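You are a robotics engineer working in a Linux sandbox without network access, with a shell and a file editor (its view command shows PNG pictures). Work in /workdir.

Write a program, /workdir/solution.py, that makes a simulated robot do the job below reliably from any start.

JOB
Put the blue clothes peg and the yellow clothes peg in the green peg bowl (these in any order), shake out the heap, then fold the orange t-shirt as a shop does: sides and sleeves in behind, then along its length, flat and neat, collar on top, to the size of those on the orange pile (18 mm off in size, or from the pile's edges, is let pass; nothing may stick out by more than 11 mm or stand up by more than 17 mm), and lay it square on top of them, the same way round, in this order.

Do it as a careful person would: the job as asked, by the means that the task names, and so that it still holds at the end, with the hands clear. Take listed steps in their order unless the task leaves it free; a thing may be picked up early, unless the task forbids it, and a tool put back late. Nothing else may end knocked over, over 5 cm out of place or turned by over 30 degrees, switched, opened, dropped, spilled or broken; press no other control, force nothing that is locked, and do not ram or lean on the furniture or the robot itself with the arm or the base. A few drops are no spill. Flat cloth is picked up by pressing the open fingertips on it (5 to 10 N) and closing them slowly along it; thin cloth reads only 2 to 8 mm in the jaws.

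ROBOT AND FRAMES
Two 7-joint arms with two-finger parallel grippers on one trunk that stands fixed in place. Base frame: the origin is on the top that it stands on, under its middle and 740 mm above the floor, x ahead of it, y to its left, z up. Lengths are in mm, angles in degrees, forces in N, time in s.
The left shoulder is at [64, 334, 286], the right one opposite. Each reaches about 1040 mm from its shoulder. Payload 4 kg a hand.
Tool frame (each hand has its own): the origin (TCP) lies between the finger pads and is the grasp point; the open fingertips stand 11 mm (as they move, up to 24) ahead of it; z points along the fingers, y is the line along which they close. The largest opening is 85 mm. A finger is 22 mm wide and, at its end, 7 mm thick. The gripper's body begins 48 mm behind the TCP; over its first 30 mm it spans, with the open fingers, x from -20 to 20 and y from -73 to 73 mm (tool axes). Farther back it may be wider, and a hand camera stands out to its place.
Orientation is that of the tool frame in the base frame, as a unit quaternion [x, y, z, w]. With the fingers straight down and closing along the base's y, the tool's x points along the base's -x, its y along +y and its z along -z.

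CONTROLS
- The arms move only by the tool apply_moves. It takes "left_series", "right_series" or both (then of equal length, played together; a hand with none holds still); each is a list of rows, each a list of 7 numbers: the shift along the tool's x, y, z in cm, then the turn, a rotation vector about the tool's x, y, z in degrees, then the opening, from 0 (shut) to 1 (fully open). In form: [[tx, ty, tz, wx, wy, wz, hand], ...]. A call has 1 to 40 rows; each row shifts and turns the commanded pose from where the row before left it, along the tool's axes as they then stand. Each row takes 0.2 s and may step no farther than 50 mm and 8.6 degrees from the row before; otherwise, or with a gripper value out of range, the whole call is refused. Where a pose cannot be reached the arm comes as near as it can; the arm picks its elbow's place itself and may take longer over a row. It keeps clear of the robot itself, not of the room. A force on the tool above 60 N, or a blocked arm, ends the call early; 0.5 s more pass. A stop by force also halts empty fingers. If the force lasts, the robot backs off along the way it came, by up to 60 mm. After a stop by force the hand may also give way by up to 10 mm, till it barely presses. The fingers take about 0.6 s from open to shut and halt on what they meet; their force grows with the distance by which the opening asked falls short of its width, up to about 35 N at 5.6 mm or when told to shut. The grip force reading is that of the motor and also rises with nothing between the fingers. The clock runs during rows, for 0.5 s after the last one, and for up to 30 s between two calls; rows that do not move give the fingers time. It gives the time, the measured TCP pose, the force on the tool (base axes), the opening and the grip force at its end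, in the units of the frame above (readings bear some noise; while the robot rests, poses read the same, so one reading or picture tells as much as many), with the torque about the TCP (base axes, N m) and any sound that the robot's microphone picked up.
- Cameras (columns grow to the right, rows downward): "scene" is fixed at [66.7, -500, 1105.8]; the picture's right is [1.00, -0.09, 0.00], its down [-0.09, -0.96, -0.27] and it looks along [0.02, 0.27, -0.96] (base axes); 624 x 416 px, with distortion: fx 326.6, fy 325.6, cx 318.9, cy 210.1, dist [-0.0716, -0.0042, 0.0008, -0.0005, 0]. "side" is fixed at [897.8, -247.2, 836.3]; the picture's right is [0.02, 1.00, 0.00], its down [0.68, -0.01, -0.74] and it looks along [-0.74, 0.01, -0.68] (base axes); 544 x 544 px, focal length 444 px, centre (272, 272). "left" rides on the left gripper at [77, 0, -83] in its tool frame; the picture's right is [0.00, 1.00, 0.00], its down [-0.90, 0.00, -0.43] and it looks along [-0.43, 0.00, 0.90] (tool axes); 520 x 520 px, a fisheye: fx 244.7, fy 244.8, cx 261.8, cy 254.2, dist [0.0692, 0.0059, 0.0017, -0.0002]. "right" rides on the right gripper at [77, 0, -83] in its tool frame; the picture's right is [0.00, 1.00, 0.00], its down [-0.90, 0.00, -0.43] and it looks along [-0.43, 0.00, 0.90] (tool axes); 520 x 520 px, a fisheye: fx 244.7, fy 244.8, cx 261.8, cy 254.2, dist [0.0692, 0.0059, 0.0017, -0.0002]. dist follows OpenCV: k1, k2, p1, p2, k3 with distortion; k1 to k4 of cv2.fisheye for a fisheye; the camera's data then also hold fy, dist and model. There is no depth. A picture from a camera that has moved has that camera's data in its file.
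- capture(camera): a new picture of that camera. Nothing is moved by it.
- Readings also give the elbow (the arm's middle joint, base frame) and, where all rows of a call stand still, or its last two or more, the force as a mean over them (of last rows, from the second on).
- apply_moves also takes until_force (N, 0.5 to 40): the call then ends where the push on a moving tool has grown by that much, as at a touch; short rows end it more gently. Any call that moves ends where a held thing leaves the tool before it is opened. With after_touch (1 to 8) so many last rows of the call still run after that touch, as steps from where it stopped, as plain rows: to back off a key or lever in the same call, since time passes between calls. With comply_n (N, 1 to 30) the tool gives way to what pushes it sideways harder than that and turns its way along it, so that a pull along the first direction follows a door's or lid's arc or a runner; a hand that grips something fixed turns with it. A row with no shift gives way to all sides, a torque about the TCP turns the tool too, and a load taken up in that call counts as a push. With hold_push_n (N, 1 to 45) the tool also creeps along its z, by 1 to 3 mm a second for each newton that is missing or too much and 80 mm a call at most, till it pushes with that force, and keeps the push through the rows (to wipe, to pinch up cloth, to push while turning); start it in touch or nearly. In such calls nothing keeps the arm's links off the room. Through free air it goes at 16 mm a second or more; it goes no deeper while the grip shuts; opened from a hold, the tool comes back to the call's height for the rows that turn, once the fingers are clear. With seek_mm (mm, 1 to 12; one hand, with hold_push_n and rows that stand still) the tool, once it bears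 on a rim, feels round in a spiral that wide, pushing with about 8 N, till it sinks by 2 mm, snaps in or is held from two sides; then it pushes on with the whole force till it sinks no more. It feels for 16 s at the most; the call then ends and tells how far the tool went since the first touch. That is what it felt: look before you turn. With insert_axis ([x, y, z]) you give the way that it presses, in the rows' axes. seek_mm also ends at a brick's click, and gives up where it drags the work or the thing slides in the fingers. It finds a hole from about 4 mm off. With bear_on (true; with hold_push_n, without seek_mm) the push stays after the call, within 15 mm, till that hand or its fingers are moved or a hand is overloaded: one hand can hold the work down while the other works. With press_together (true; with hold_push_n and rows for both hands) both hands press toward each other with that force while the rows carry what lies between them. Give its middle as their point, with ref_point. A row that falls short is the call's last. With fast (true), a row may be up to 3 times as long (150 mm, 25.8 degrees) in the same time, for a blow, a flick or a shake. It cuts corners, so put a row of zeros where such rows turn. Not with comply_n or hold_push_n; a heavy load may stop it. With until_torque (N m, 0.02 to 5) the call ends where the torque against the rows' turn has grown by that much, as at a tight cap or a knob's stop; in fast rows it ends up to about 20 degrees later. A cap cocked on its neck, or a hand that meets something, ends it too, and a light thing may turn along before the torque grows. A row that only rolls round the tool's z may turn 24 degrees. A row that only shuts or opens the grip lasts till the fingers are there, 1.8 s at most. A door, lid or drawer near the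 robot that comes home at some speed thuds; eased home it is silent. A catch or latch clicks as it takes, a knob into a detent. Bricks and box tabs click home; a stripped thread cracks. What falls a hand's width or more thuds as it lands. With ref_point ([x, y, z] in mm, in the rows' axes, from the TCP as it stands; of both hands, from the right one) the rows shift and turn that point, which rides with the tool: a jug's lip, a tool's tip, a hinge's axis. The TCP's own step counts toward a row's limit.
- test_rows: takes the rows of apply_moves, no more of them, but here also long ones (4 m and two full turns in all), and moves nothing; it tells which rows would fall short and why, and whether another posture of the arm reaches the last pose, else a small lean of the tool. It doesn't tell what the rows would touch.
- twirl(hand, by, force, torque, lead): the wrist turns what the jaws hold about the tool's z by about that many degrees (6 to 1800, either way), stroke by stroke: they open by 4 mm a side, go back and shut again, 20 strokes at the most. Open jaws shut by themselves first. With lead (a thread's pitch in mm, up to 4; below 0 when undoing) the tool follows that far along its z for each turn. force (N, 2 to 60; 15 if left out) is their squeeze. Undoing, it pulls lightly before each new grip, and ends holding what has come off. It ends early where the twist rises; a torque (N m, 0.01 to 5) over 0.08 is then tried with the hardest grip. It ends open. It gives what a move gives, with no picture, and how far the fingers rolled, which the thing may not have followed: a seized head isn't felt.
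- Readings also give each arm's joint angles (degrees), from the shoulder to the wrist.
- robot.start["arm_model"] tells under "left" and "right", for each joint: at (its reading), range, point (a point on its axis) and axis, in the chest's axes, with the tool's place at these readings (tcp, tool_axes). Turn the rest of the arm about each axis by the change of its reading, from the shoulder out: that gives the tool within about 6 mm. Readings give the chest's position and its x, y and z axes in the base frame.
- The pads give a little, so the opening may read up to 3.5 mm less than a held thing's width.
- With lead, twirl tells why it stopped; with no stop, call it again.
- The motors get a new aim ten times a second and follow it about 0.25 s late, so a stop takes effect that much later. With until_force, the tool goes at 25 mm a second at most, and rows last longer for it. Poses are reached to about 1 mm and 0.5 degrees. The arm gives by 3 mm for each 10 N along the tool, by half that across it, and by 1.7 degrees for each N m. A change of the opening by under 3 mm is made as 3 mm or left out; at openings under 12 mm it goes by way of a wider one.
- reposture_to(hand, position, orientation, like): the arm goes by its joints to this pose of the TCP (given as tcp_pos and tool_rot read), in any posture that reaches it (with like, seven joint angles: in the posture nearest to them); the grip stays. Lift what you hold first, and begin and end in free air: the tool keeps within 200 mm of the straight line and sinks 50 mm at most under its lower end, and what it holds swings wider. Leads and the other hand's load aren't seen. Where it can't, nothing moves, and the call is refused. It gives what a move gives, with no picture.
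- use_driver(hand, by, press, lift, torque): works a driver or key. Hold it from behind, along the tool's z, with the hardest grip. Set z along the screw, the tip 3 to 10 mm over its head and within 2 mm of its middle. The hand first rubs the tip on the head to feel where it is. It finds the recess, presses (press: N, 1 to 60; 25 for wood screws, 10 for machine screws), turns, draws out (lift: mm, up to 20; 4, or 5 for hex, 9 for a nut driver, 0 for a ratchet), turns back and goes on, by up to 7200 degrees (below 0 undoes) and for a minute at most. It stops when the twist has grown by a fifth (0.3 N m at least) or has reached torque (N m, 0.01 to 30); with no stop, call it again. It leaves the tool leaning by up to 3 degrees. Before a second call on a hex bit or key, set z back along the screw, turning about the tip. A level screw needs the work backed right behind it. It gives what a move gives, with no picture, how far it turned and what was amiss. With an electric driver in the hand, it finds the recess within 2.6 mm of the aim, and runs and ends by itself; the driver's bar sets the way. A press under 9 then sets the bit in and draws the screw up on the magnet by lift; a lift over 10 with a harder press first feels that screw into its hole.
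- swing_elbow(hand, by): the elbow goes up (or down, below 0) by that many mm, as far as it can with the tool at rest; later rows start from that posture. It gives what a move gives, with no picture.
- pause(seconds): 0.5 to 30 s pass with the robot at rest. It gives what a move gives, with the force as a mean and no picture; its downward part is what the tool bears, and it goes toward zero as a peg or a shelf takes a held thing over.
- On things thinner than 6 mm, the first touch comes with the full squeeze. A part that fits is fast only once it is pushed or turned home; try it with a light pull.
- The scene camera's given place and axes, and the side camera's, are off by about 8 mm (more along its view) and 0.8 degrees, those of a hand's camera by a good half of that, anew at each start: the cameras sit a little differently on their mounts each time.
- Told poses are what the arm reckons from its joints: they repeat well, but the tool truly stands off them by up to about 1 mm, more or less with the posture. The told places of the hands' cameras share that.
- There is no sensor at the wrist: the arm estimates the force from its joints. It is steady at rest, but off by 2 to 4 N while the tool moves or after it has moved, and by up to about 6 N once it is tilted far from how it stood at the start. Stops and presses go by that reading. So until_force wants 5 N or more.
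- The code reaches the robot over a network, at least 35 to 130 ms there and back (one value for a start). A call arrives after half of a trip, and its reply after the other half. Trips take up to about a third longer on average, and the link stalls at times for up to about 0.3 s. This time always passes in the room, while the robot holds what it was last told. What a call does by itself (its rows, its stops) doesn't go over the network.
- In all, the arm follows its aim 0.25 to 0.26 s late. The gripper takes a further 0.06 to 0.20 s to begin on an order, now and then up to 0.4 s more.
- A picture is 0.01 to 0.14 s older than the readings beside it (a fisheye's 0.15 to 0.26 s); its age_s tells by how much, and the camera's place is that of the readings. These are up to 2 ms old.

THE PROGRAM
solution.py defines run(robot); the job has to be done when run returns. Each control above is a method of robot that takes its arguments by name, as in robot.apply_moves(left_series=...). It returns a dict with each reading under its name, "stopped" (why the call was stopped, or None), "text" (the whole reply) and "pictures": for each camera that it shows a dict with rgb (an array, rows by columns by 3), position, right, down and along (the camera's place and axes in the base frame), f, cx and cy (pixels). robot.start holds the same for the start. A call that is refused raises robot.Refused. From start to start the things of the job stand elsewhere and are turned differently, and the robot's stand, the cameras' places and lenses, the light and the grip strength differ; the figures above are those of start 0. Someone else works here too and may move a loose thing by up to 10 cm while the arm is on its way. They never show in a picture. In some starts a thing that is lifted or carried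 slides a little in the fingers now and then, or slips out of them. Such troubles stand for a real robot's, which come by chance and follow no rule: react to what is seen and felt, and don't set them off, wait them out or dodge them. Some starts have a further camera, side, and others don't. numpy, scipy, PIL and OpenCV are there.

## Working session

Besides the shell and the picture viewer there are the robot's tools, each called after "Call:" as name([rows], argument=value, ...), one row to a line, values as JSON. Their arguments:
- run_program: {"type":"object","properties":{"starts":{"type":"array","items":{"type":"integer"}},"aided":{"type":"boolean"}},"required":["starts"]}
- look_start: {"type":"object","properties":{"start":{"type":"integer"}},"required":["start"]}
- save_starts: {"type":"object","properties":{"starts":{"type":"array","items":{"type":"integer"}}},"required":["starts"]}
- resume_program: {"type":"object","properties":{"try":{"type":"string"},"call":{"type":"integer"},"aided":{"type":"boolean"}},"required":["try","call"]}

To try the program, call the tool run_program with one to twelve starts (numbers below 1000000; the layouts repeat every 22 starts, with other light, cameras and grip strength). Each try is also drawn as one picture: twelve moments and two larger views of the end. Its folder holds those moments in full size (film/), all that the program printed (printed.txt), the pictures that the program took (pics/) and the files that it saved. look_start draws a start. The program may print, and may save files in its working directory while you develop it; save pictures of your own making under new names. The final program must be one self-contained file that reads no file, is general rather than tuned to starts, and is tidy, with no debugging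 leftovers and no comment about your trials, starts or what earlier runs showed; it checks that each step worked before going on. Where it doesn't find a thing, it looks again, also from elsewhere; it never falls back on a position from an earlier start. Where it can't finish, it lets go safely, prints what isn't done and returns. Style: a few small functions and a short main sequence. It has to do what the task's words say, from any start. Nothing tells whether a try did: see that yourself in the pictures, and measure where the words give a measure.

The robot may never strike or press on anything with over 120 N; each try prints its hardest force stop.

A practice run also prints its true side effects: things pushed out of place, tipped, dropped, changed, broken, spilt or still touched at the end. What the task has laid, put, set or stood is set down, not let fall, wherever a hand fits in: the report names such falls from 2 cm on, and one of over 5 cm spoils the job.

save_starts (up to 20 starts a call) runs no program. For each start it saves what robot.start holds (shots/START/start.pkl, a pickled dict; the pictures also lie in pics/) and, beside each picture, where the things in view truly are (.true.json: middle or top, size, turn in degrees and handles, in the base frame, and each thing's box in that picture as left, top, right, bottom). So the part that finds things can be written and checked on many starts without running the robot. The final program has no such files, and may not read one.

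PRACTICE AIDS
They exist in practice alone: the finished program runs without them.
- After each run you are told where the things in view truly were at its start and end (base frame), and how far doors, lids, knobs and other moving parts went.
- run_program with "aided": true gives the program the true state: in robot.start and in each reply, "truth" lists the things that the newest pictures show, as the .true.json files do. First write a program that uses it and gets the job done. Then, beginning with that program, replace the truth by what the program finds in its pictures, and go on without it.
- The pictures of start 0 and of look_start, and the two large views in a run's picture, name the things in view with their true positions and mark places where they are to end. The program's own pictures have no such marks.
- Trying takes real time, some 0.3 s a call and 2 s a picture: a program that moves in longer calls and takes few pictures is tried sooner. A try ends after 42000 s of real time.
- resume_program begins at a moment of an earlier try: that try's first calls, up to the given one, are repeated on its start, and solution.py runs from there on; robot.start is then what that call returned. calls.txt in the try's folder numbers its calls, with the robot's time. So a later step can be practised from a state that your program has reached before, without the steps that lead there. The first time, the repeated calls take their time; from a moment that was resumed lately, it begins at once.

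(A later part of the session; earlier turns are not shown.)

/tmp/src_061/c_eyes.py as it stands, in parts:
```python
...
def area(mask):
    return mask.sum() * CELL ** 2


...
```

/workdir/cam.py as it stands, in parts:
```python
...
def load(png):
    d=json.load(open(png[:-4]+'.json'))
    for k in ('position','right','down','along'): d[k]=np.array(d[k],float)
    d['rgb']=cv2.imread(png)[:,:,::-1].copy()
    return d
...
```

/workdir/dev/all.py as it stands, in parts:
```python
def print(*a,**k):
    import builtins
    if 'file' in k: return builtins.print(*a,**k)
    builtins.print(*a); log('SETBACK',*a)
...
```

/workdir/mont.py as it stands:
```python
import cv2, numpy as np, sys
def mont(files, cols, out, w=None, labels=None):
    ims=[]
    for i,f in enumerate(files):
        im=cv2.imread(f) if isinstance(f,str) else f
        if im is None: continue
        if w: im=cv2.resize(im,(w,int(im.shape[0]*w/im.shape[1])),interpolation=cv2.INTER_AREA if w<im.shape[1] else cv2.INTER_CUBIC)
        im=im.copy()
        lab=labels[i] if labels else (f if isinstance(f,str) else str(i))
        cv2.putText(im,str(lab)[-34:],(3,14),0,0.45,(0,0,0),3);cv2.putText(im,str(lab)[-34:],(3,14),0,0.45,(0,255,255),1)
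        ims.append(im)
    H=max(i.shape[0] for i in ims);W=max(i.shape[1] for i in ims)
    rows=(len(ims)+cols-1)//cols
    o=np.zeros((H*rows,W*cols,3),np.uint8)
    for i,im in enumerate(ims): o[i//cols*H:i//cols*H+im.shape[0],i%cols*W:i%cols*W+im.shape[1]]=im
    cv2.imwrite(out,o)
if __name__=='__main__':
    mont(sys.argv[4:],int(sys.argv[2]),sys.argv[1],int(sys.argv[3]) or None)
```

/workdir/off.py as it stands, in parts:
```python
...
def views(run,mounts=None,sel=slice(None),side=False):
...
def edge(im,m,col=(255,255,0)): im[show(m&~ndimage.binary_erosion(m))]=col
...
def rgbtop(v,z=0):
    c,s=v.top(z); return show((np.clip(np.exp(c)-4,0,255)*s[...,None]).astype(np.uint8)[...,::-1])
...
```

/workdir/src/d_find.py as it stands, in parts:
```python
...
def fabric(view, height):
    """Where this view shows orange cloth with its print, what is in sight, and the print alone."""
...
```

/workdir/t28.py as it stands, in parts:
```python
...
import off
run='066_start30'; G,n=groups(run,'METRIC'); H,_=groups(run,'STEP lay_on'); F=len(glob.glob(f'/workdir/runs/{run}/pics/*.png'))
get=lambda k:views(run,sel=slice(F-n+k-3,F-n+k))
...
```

View /tmp/a.png

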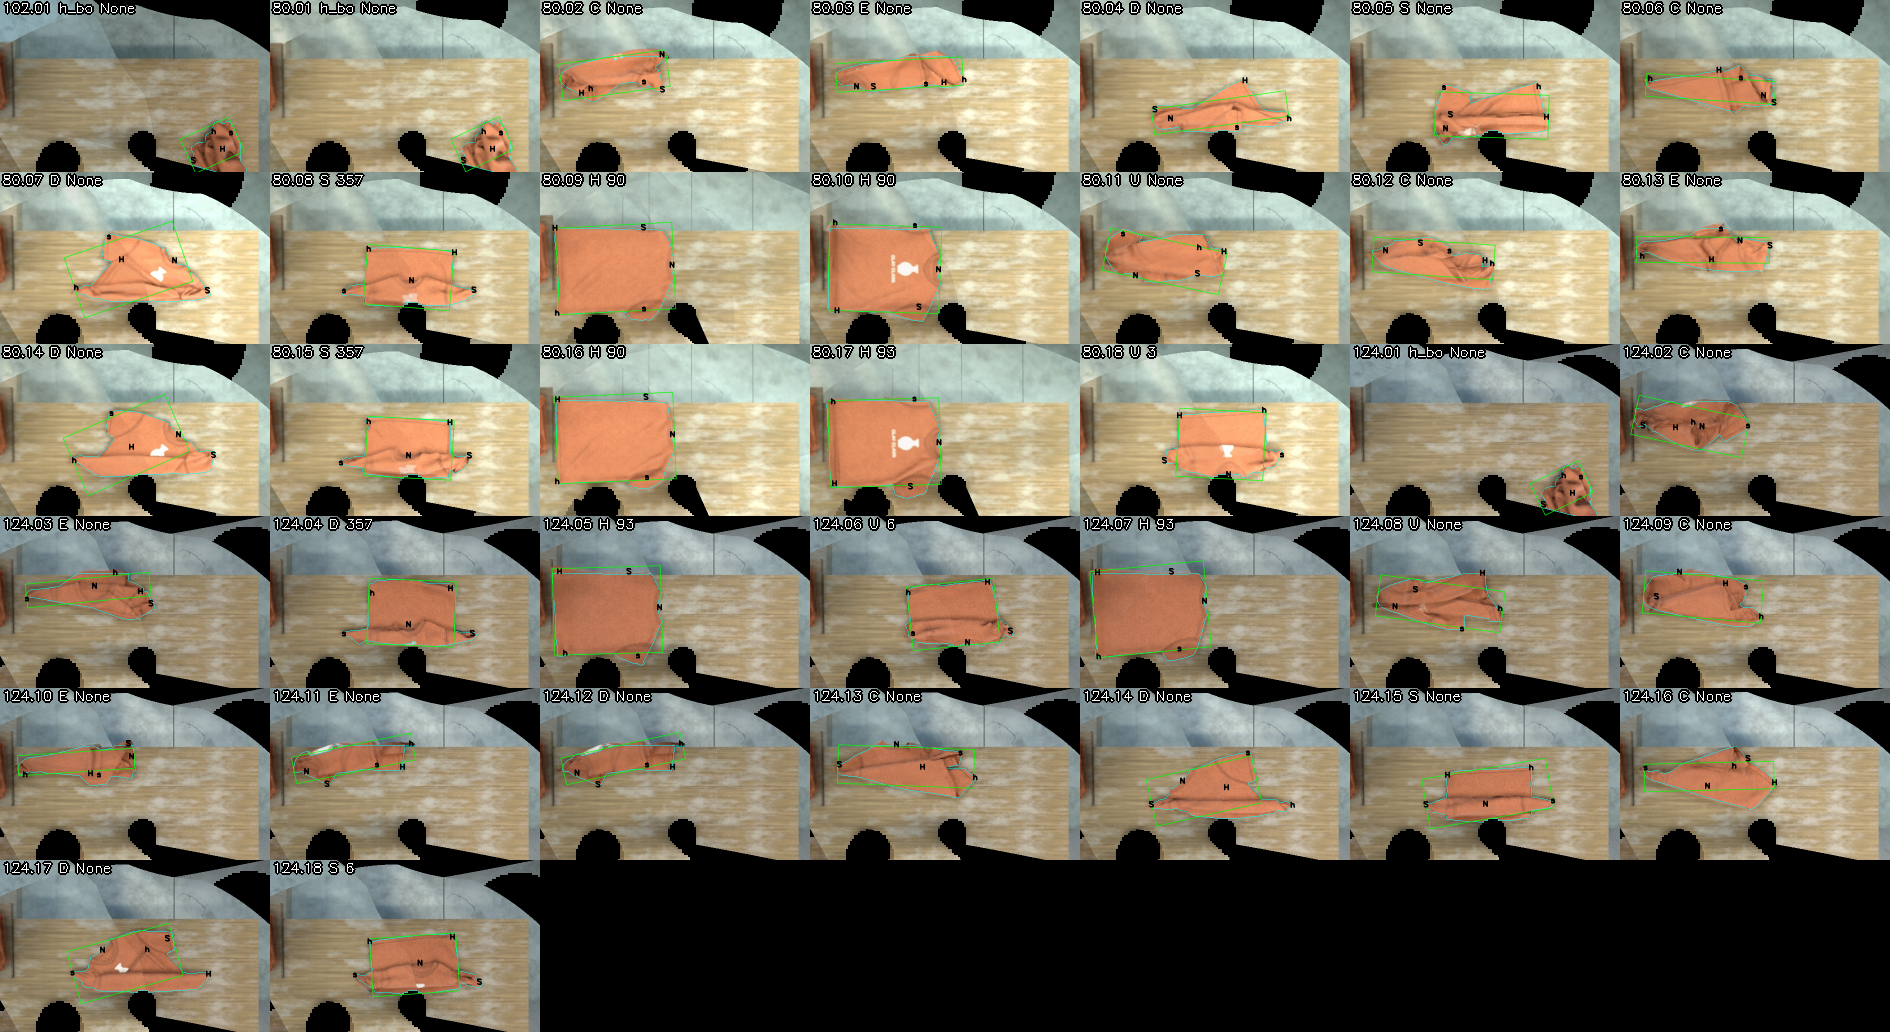

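View /tmp/b.png

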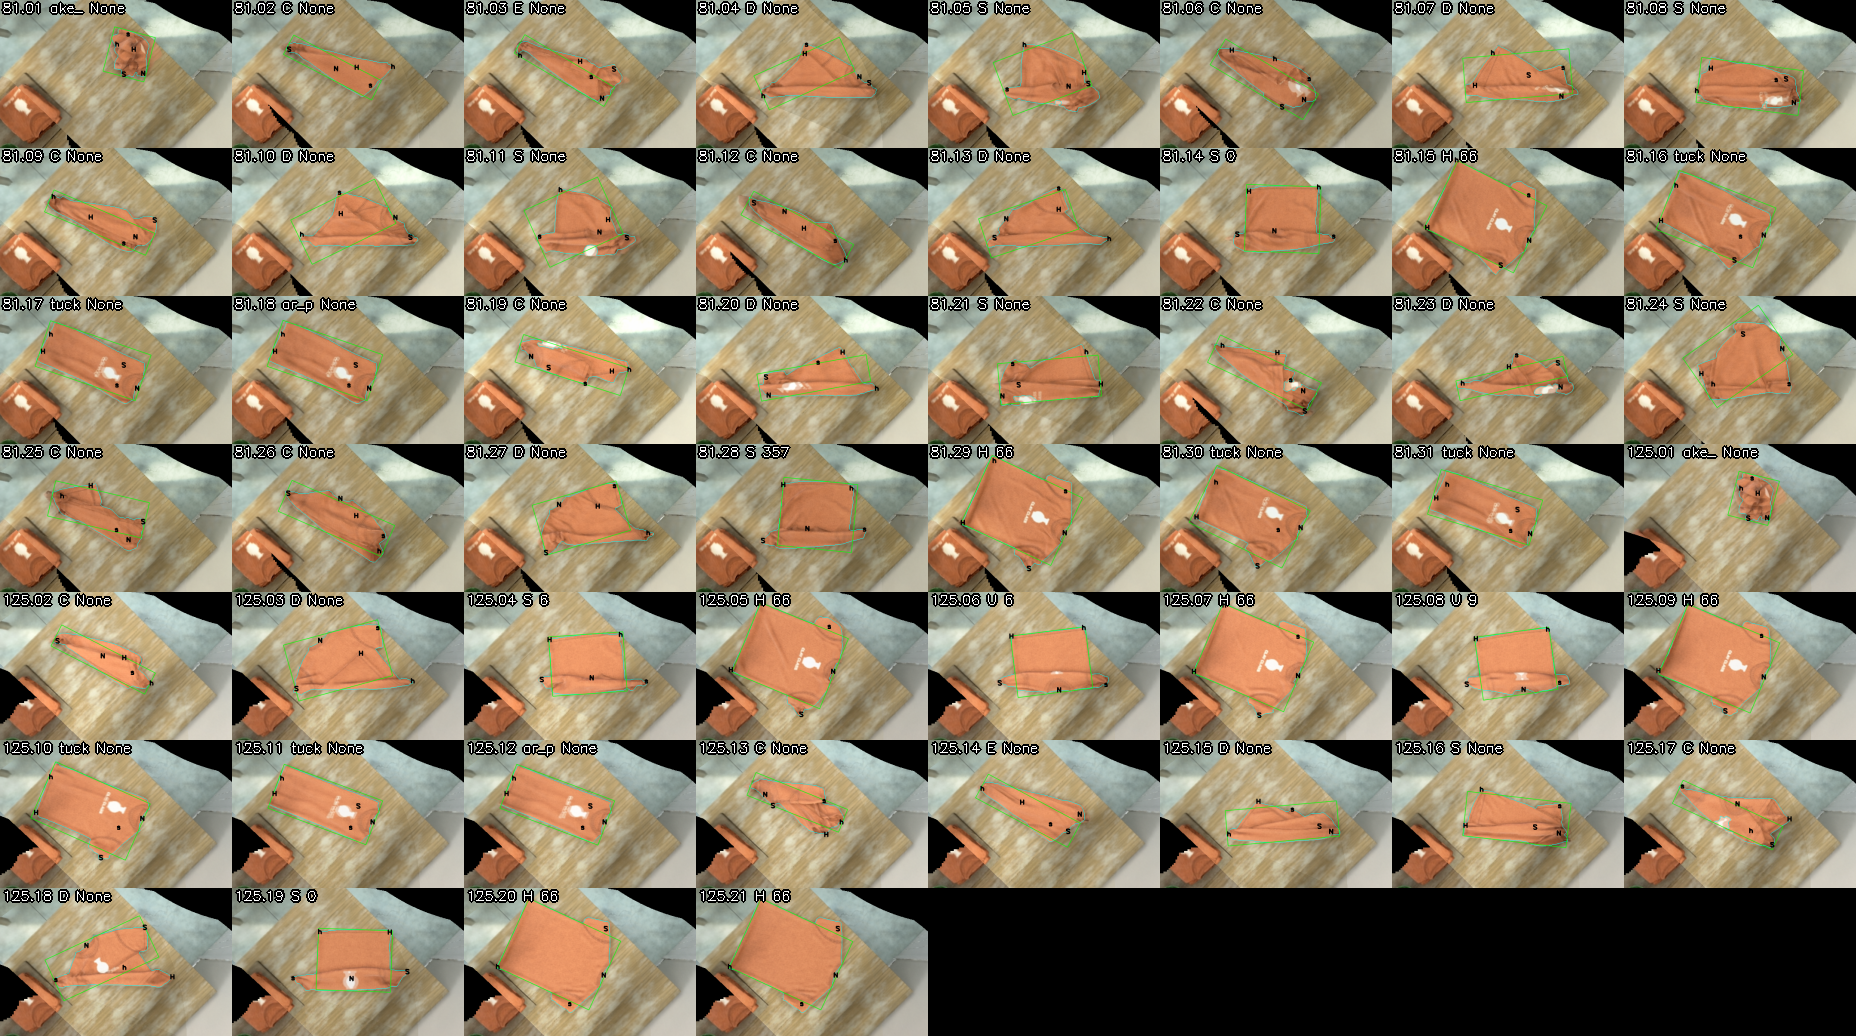

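```bash
cd /workdir && f(){ grep -v "plan \|captu\|  T " runs/$1/log.txt | grep -B$3 -A${4:-0} "$2" | sed 's/stopped in row/sir/; s/the force on the tool changed.*; the.\{0,3\}//; s/the arm was blocked//' | cut -c1-190; echo ======; }; f 082_start81 "a move fell short" 14; f 082_start125 "a move fell short" 8;  f 082_start125 "SETBACK.*blocked" 6 8; f 082_start81 "SETBACK.*blocked" 5; f 082_start80 "a move fell short" 7;  f 082_start124 "a move fell short" 5; n=$(grep -n "STEP by_the_hem" runs/082_start80/log.txt | tail -1 | cut -d: -f1); sed -n "$n,\$p" runs/082_start80/log.txt | grep -v "plan \|captu" | sed -n 12,50p | cut -c1-190
```

```text
676 [1266|5550] apply   R[338,-10,399] o49.6 F[-1,1,-2] q[58,18,14,68,-4,98,4]
677 [1267|5551] pause  
   > find_pile [313, 99, 46] ax46.3 [231, 208]
STEP lay_on_pile
681 [1274|5559] apply   R[593,-219,192] o49.6 F[-2,0,-2] q[21,48,30,60,-27,90,-16]
682 [1277|5562] apply   L[469,-138,209] o50.0 F[3,2,1] q[44,40,-16,70,20,62,-41]
683 [1280|5563] apply   L[469,-137,230] o50.0 F[2,-2,0] q[26,51,-62,67,55,78,-60]
684 [1282|5565] apply   R[593,-219,228] o49.6 F[-1,1,-1] q[20,46,30,56,-26,96,-18]
685 [1286|5567] repos   L[289,247,400] o50.0 F[1,-1,0] q[8,-8,-9,96,-1,94,2]
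686 [1286|5568] apply   L[290,248,400] o50.0 F[0,-1,0] q[8,-8,-9,96,-1,94,2]
687 [1289|5569] apply   R[339,-10,401] o49.6 F[0,1,-2] q[58,18,14,68,-4,98,4]
688 [1290|5570] pause  
692 [1292|5573] apply   L[289,248,400] o50.0 F[0,-2,0] q[8,-8,-9,96,-1,94,2]
693 [1293|5574] apply   R[340,-11,400] o49.6 F[-1,1,-1] q[58,18,14,68,-4,98,4]
SETBACK Not done: the shirt is not folded neatly on the pile (a move fell short).
======
264 [499|2046] apply   L[288,246,401] o49.6 F[1,1,0] q[22,-8,2,96,0,94,-1]
265 [503|2049] apply   R[338,-13,400] o50.0 F[0,-1,-2] q[58,18,14,69,-4,98,4]
266 [504|2049] pause  
   > find_pile [313, 100, 49] ax46.3 [228, 205]
STEP lay_on_pile
270 [510|2058] apply   R[592,-219,191] o50.0 F[0,0,-1] q[21,48,30,60,-26,90,-16]
271 reposture_to REFUSED it found no way there; nothing moved
272 [513|2061] apply   L[463,-132,215] o49.6 F[0,1,0] q[48,38,-6,71,11,61,-36]
SETBACK Folding anew: a move fell short
======
465 [878|3839] apply   R[482,44,192] o44.8 F[0,0,1] q[63,44,43,72,-29,75,115]
466 [880|3840] apply   R[481,43,92] o44.8 F[0,-2,-2] q[62,50,40,79,-34,62,118]
467 [880|3843] apply   R[481,44,32] o44.8 F[1,0,2] q[61,55,37,82,-37,55,121]
468 [882|3854] apply   R[481,44,34] o2.0 F[1,-1,0] q[61,55,37,82,-37,56,121]
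469 [884|3869] swing   R[481,44,34] o2.0 F[1,-1,0] q[49,51,14,81,-14,49,104]
470 [887|3894] apply  sir 14 (right hand):  (upper arm on something outside); the  R[429,-314,526] o1.6 F[-2,0,-2] q[60,-9,29,81,32,90,7]
SETBACK Taking the shirt anew: sir 14 (right hand):  (upper arm on something outside); the commanded pose is now the measured one
471 [888|3901] apply   L[367,412,398] o50.0 F[1,2,0] q[2,0,17,90,0,90,0]
472 reposture_to REFUSED it found no way there; nothing moved
473 reposture_to REFUSED it found no way there; nothing moved
474 [891|3913] apply   L[367,412,398] o50.0 F[1,2,0] q[2,0,17,90,0,90,0]
475 reposture_to REFUSED it found no way there; nothing moved
476 reposture_to REFUSED it found no way there; nothing moved
477 [893|3924] apply   L[367,412,398] o50.0 F[1,2,0] q[2,0,17,90,0,90,0]
478 [895|3936] apply   R[428,-314,526] o50.8 F[-1,2,-1] q[60,-9,29,82,32,90,6]
======
539 [1004|4429] apply   R[373,-168,28] o45.6 F[0,0,1] q[56,40,41,125,-52,33,144]
540 [1004|4434] apply   R[374,-167,25] o46.0 F[-2,0,6] q[56,41,40,126,-53,32,144]
541 [1005|4443] apply   R[376,-166,28] o12.0 F[1,1,8] q[56,40,41,126,-52,32,144]
542 [1007|4460] swing   R[375,-167,28] o7.1 F[1,0,7] q[38,35,14,125,-23,22,116]
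543 [1010|4479] apply  sir 9 (right hand):  (upper arm on something outside); the c R[388,-268,356] o6.3 F[3,2,-1] q[36,-8,12,107,15,68,48]
SETBACK Taking the shirt anew: sir 9 (right hand):  (upper arm on something outside); the commanded pose is now the measured one
======
294 [544|2230] apply   L[56,-203,92] o41.2 F[0,3,-1] q[72,47,-33,85,29,56,71] R[401,-226,93] o38.8 F[0,0,1] q[10,26,-8,120,7,34,-27]
295 [545|2232] apply   L[56,-205,33] o41.2 F[-1,2,-1] q[73,53,-30,86,32,50,69] R[400,-226,31] o38.8 F[-1,1,3] q[13,35,-6,123,9,22,-30]
296 [546|2236] apply   L[56,-204,28] o41.2 F[-1,2,-2] q[73,53,-30,86,32,49,69] R[400,-226,28] o38.8 F[0,1,2] q[13,35,-6,124,9,22,-30]
297 [546|2241] apply   L[56,-205,26] o41.5 F[-4,2,3] q[74,53,-30,86,32,49,69] R[401,-226,25] o39.2 F[-1,-1,2] q[13,36,-5,124,9,21,-30]
298 [547|2246] apply   L[56,-205,26] o41.5 F[-5,2,5] q[74,53,-30,86,32,49,69] R[401,-226,25] o39.2 F[-1,-1,5] q[13,36,-6,124,9,21,-30]
299 [549|2258] apply   L[56,-204,28] o4.8 F[0,3,7] q[73,53,-30,86,32,49,69] R[401,-226,26] o4.5 F[0,0,4] q[12,36,-6,123,9,21,-29]
300 [553|2290] apply   L[315,-149,510] o4.5 F[1,1,-2] q[48,40,-87,42,78,118,176] R[347,-502,523] o4.0 F[0,1,0] q[-22,-5,16,74,-9,98,-54]
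SETBACK Taking the shirt anew: a move fell short
======
219 [432|1520] apply   L[93,-204,32] o38.4 F[1,2,-3] q[78,50,-15,87,16,45,86] R[393,-231,32] o41.5 F[-1,1,1] q[10,34,-8,125,12,21,-33]
220 [433|1526] apply   L[93,-204,28] o38.4 F[1,0,0] q[78,50,-15,87,16,45,86] R[394,-230,28] o41.5 F[-1,0,0] q[10,35,-8,125,12,21,-33]
221 [434|1538] apply   L[93,-204,27] o38.8 F[1,1,6] q[78,50,-15,87,16,45,86] R[394,-230,24] o40.5 F[-1,0,1] q[10,36,-8,125,12,20,-33]
222 [435|1550] apply   L[94,-204,28] o4.4 F[2,2,4] q[78,50,-15,86,16,46,86] R[394,-231,27] o2.7 F[-1,1,0] q[11,35,-8,125,12,20,-34]
223 [439|1587] apply   L[323,-167,510] o3.7 F[0,1,0] q[46,43,-98,42,85,117,175] R[344,-481,523] o2.7 F[0,2,-2] q[-23,-7,12,75,-9,98,-57]
SETBACK Taking the shirt anew: a move fell short
======
502 [964|4190] apply   L[342,-173,25] o42.0 F[-1,1,1] q[58,54,-5,77,5,50,21] R[367,-484,24] o40.5 F[-1,-1,7] q[-32,35,-7,126,12,20,-71]
      T [[377,-498,2],[352,-161,14],[173,-99,9],[198,-569,11]] neck [117,-355,9] open 0.51 top 41.0 C[[377,-498],[352,-161],[166,-101],[148,-542]]
503 [965|4208] apply   L[342,-173,27] o2.8 F[-1,2,3] q[58,53,-5,77,5,50,22] R[365,-483,26] o4.0 F[-2,0,6] q[-32,35,-7,126,12,20,-71]
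      T [[368,-500,3],[342,-169,18],[181,-101,10],[204,-571,13]] neck [130,-356,10] open 0.5 top 41.0 C[[368,-500],[340,-152],[174,-103],[155,-540]]
504 [970|4244] apply   L[100,-91,535] o2.8 F[-1,1,0] q[74,0,-8,70,-3,86,-82] R[404,-99,535] o3.5 F[-1,-1,1] q[13,11,-50,61,32,103,-57]
      T [[429,-101,520],[95,-94,527],[61,-67,141],[437,-90,126]] neck [248,-111,63] open 0.13 top 534.0 C[[437,-78],[60,-60],[63,-130],[426,-165]]
505 [971|4258] apply  stopped in row 6 (left hand): the force on the tool changed by as much as was asked; the c L[81,-90,535] o2.8 F[2,0,-1] q[76,0,-10,70,-1,85,-86] R[422,-99,535] o3.5 F[-
      T [[447,-101,521],[76,-93,527],[52,-93,144],[444,-72,131]] neck [246,-91,67] open 0.11 top 534.0 C[[431,-137],[446,-61],[46,-86],[69,-146]]
506 [973|4275] apply   L[91,-89,537] o2.8 F[0,0,-3] q[75,0,-9,69,-3,86,-84] R[417,-98,537] o3.5 F[-1,-1,1] q[14,13,-49,58,34,104,-56]
      T [[443,-100,522],[86,-92,529],[53,-86,143],[444,-66,131]] neck [249,-93,67] open 0.1 top 536.0 C[[440,-133],[444,-55],[49,-79],[67,-140]]
507 [976|4307] apply   L[92,-90,538] o2.8 F[1,1,-1] q[72,0,-12,69,-3,86,-84] R[417,-97,537] o3.5 F[-2,-1,0] q[14,13,-49,58,34,104,-56]
      T [[442,-99,522],[86,-93,530],[59,-73,141],[435,-57,130]] neck [247,-71,65] open 0.11 top 537.0 C[[449,-111],[432,-47],[56,-64],[60,-127]]
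508 [979|4338] apply   L[92,-182,361] o2.8 F[0,1,-2] q[74,5,-11,102,-2,38,-84] R[426,-183,361] o3.5 F[-2,-1,1] q[14,27,-44,77,39,107,-56]
      T [[445,-194,341],[86,-187,354],[88,-228,1],[433,-191,-47]] neck [258,-319,2] open 0.28 top 360.0 C[[412,-294],[434,-169],[65,-202],[111,-316]]
509 [982|4365] apply   L[102,150,32] o2.5 F[0,3,1] q[38,38,-6,141,-37,27,-7] R[426,150,35] o3.5 F[-2,0,1] q[34,63,-43,68,42,64,-78]
      T [[443,151,11],[93,150,28],[80,-172,1],[416,-195,-104]] neck [251,-287,2] open 0.86 top 33.0 C[[443,151],[78,154],[64,-235],[414,-254]]
510 [985|4378] apply   L[92,148,213] o49.5 F[2,3,1] q[76,-4,-5,130,1,61,-82] R[427,149,213] o50.5 F[0,0,0] q[35,52,-46,56,35,84,-72]
      T [[433,172,-11],[96,180,14],[80,-171,1],[416,-195,-104]] neck [251,-287,2] open 0.88 top 27.0 C[[433,172],[97,181],[64,-234],[414,-254]]
511 [990|4382] repos   R[296,-378,400] o50.5 F[0,0,0] q[-16,-4,-2,94,-2,98,3]
512 [990|4383] apply   R[295,-378,400] o50.5 F[0,1,1] q[-16,-4,-2,94,-1,98,2]
513 [995|4385] repos   L[219,66,399] o49.5 F[-2,2,-1] q[65,0,6,89,0,92,0]
514 [996|4386] apply   L[219,66,401] o49.5 F[-2,1,-1] q[65,1,6,89,0,93,0]
515 [997|4386] pause  
519 [1001|4390] apply   R[172,-579,400] o50.5 F[0,0,0] q[-38,-5,25,94,2,93,-3]
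520 [1004|4392] repos   L[309,229,400] o49.5 F[-2,0,0] q[21,-5,0,94,0,93,1]
521 [1004|4392] apply   L[308,229,400] o49.5 F[-1,2,-1] q[22,-5,0,94,0,93,0]
522 [1005|4393] pause  
526 [1009|4397] apply   R[294,-271,401] o50.5 F[-1,-1,-1] q[-6,-8,-15,96,-2,94,4]
527 [1011|4398] apply   L[285,78,401] o49.5 F[-2,1,-1] q[33,-4,-14,94,-2,80,2]
528 [1012|4398] pause  
532 [1016|4402] apply   L[284,78,401] o49.5 F[0,0,0] q[33,-4,-14,94,-2,80,2]
533 [1018|4403] apply   R[294,-270,401] o50.5 F[-1,-1,0] q[-5,-8,-16,96,-2,94,4]
534 [1021|4405] repos   L[279,431,400] o49.5 F[-1,2,-1] q[-16,-5,6,94,2,98,-2]
535 [1021|4405] apply   L[279,430,400] o49.5 F[-1,1,-1] q[-16,-5,6,94,2,98,-3]
536 [1025|4407] repos   R[285,102,399] o50.5 F[0,-2,1] q[62,14,-1,74,0,79,0]
537 [1026|4407] apply   R[285,101,400] o50.5 F[0,-1,1] q[62,14,-1,74,0,79,0]
538 [1027|4408] pause  
STEP push_board
542 [1032|4413] repos   R[369,-413,400] o50.5 F[0,0,0] q[-2,0,14,89,0,90,1]
```

```bash
cd /workdir && cat > t36.py <<'E'
from off import *
import sys
for run,n in (('082_start80',516),('082_start124',None)):
    caps=[json.loads(l)['n'] for l in open(f'runs/{run}/caps.jsonl')]; F=sorted(glob.glob(f'runs/{run}/pics/*.png')); k=len(F)-len(caps)
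    if n is None:
        last=int(np.load(sorted(glob.glob(f'runs/{run}/m*.npz'))[-1])['n']); n=min(c for c in caps if c>last)
    i=caps.index(n)+k; V=views(run,sel=slice(i,i+9)); ims=[]
    for v in V:
        m,s,w=fabric(v,4); print(run,v.file[-14:],v.wood.round(2),area(m)); im=rgbtop(v,4); edge(im,m); ims.append(cv2.resize(im[110:500,150:830],None,fx=.4,fy=.4))
    cv2.imwrite(f'/tmp/{run}.png',np.vstack([np.hstack(ims[j:j+3]) for j in (0,3,6)]))
cv2.imwrite('/tmp/a.png',np.hstack([cv2.imread('/tmp/082_start80.png'),cv2.imread('/tmp/082_start124.png')]))
E
./py t36.py; grep -h "^682 \|^683 " runs/082_start81/texts.txt | cut -c1-600;  grep -h "^272 " runs/082_start125/texts.txt | cut -c1-600; grep -A14 "STEP lay_on" runs/082_start103/log.txt | grep -v "  T " | cut -c1-170 | head -32
```

```text
082_start80 s/563_left.png [0.48 0.37] 0.0
082_start80 /564_right.png [0.08 0.22] 210048.0
082_start80 /565_scene.png [0.08 0.24] 159504.0
082_start80 s/570_left.png [0.47 0.36] 0.0
082_start80 /571_right.png [0.08 0.23] 3576.0
082_start80 /572_scene.png [0.07 0.23] 208256.0
082_start80 s/576_left.png [0.11 0.23] 166988.0
082_start80 /577_right.png [0.08 0.23] 180352.0
082_start80 /578_scene.png [0.07 0.24] 162124.0
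082_start124 s/496_left.png [0.46 0.33] 0.0
082_start124 /497_right.png [0.1  0.19] 215132.0
082_start124 /498_scene.png [0.15 0.22] 156488.0
082_start124 s/502_left.png [0.47 0.3 ] 0.0
082_start124 /503_right.png [0.1  0.19] 3992.0
082_start124 /504_scene.png [0.14 0.2 ] 193856.0
082_start124 s/508_left.png [0.08 0.19] 161900.0
082_start124 /509_right.png [0.1  0.19] 182336.0
082_start124 /510_scene.png [0.15 0.23] 134616.0
682 apply_moves ['left hand out of reach, approached as far as the arm can: row 11 (row 11: the arm would meet the other arm; short by 42.0 mm and 1.0 degrees)', "left joints allow a turn about the tool's z of: [240.0, -10.0]", 'hardest press of base, trunk or arm so far: 71 N', 'stops so far: 2']
683 apply_moves ["left joints allow a turn about the tool's z of: [240.0, 0.0]", 'hardest press of base, trunk or arm so far: 71 N', 'stops so far: 2']
272 apply_moves ['left hand out of reach, approached as far as the arm can: row 10 (row 10: the arm would meet the other arm; short by 7.0 mm and 0.0 degrees)', "left joints allow a turn about the tool's z of: [240.0, -10.0]"]
STEP lay_on_pile
   plan left room 0.76 way [] of 2 cpu 0.23
   plan right room 0.14 way [] of 2 cpu 0.28
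   plan left room 0.14 way [] of 2 cpu 0.31
   plan right room 0.14 way [] of 2 cpu 0.28
   plan left room 1.00 way [] of 2 cpu 0.22
   plan right room -1.88 way [] of 2 cpu 0.36
180 [346|1266] apply   R[579,-214,191] o50.8 F[2,1,0] q[20,46,26,64,-24,88,-19]
181 [349|1268] apply   L[471,-168,190] o49.6 F[0,1,0] q[51,43,-5,66,12,60,-36]
182 [351|1269] apply   L[471,-167,92] o49.6 F[1,0,0] q[52,49,-3,75,14,45,-39] R[580,-216,91] o50.8 F[2,1,0] q[21,52,26,72,-27,75,-15]
183 [352|1274] apply   L[470,-167,30] o49.6 F[0,1,0] q[52,54,-2,77,14,38,-40] R[580,-216,30] o50.8 F[2,1,0] q[20,57,24,73,-28,69,-14]
184 [353|1282] apply   L[471,-168,27] o49.6 F[0,2,2] q[53,54,-2,77,14,38,-40] R[580,-216,27] o50.8 F[1,1,3] q[20,57,24,73,-28,68,-14]
185 [354|1289] apply   L[471,-168,27] o50.0 F[-1,3,5] q[53,54,-2,77,14,37,-40] R[580,-216,27] o50.8 F[0,0,6] q[20,57,24,73,-28,68,-14]
--
STEP lay_on_pile
   plan left room 0.91 way [] of 2 cpu 0.22
   plan right room 0.14 way [] of 2 cpu 0.27
   plan left room 0.14 way [] of 2 cpu 0.29
   plan right room 0.14 way [] of 2 cpu 0.27
   plan left room 1.00 way [] of 2 cpu 0.24
   plan right room -2.22 way [] of 2 cpu 0.29
521 [1006|4531] repos   R[581,-214,191] o50.4 F[2,2,2] q[7,45,-3,62,-5,85,-30]
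522 [1007|4531] apply   R[581,-214,191] o50.4 F[2,2,1] q[7,45,-3,62,-5,85,-30]
523 [1010|4534] repos   L[471,-170,190] o50.0 F[0,1,-1] q[53,43,-2,66,10,59,-37]
524 [1011|4534] apply   L[471,-170,191] o50.0 F[0,1,-1] q[53,43,-2,66,10,59,-36]
525 [1013|4535] apply   L[471,-170,91] o50.0 F[0,2,0] q[54,49,-1,73,11,46,-39] R[581,-215,90] o50.4 F[1,2,0] q[7,51,-3,70,-5,72,-29]
526 [1014|4543] apply   L[471,-170,29] o50.0 F[1,0,1] q[54,54,0,76,12,38,-40] R[581,-214,30] o50.4 F[2,2,0] q[7,56,-3,72,-5,64,-28]
527 [1015|4557] apply   L[472,-170,28] o50.0 F[0,2,3] q[54,54,0,76,12,38,-40] R[581,-214,27] o50.4 F[1,2,3] q[7,56,-3,72,-5,64,-28]
```

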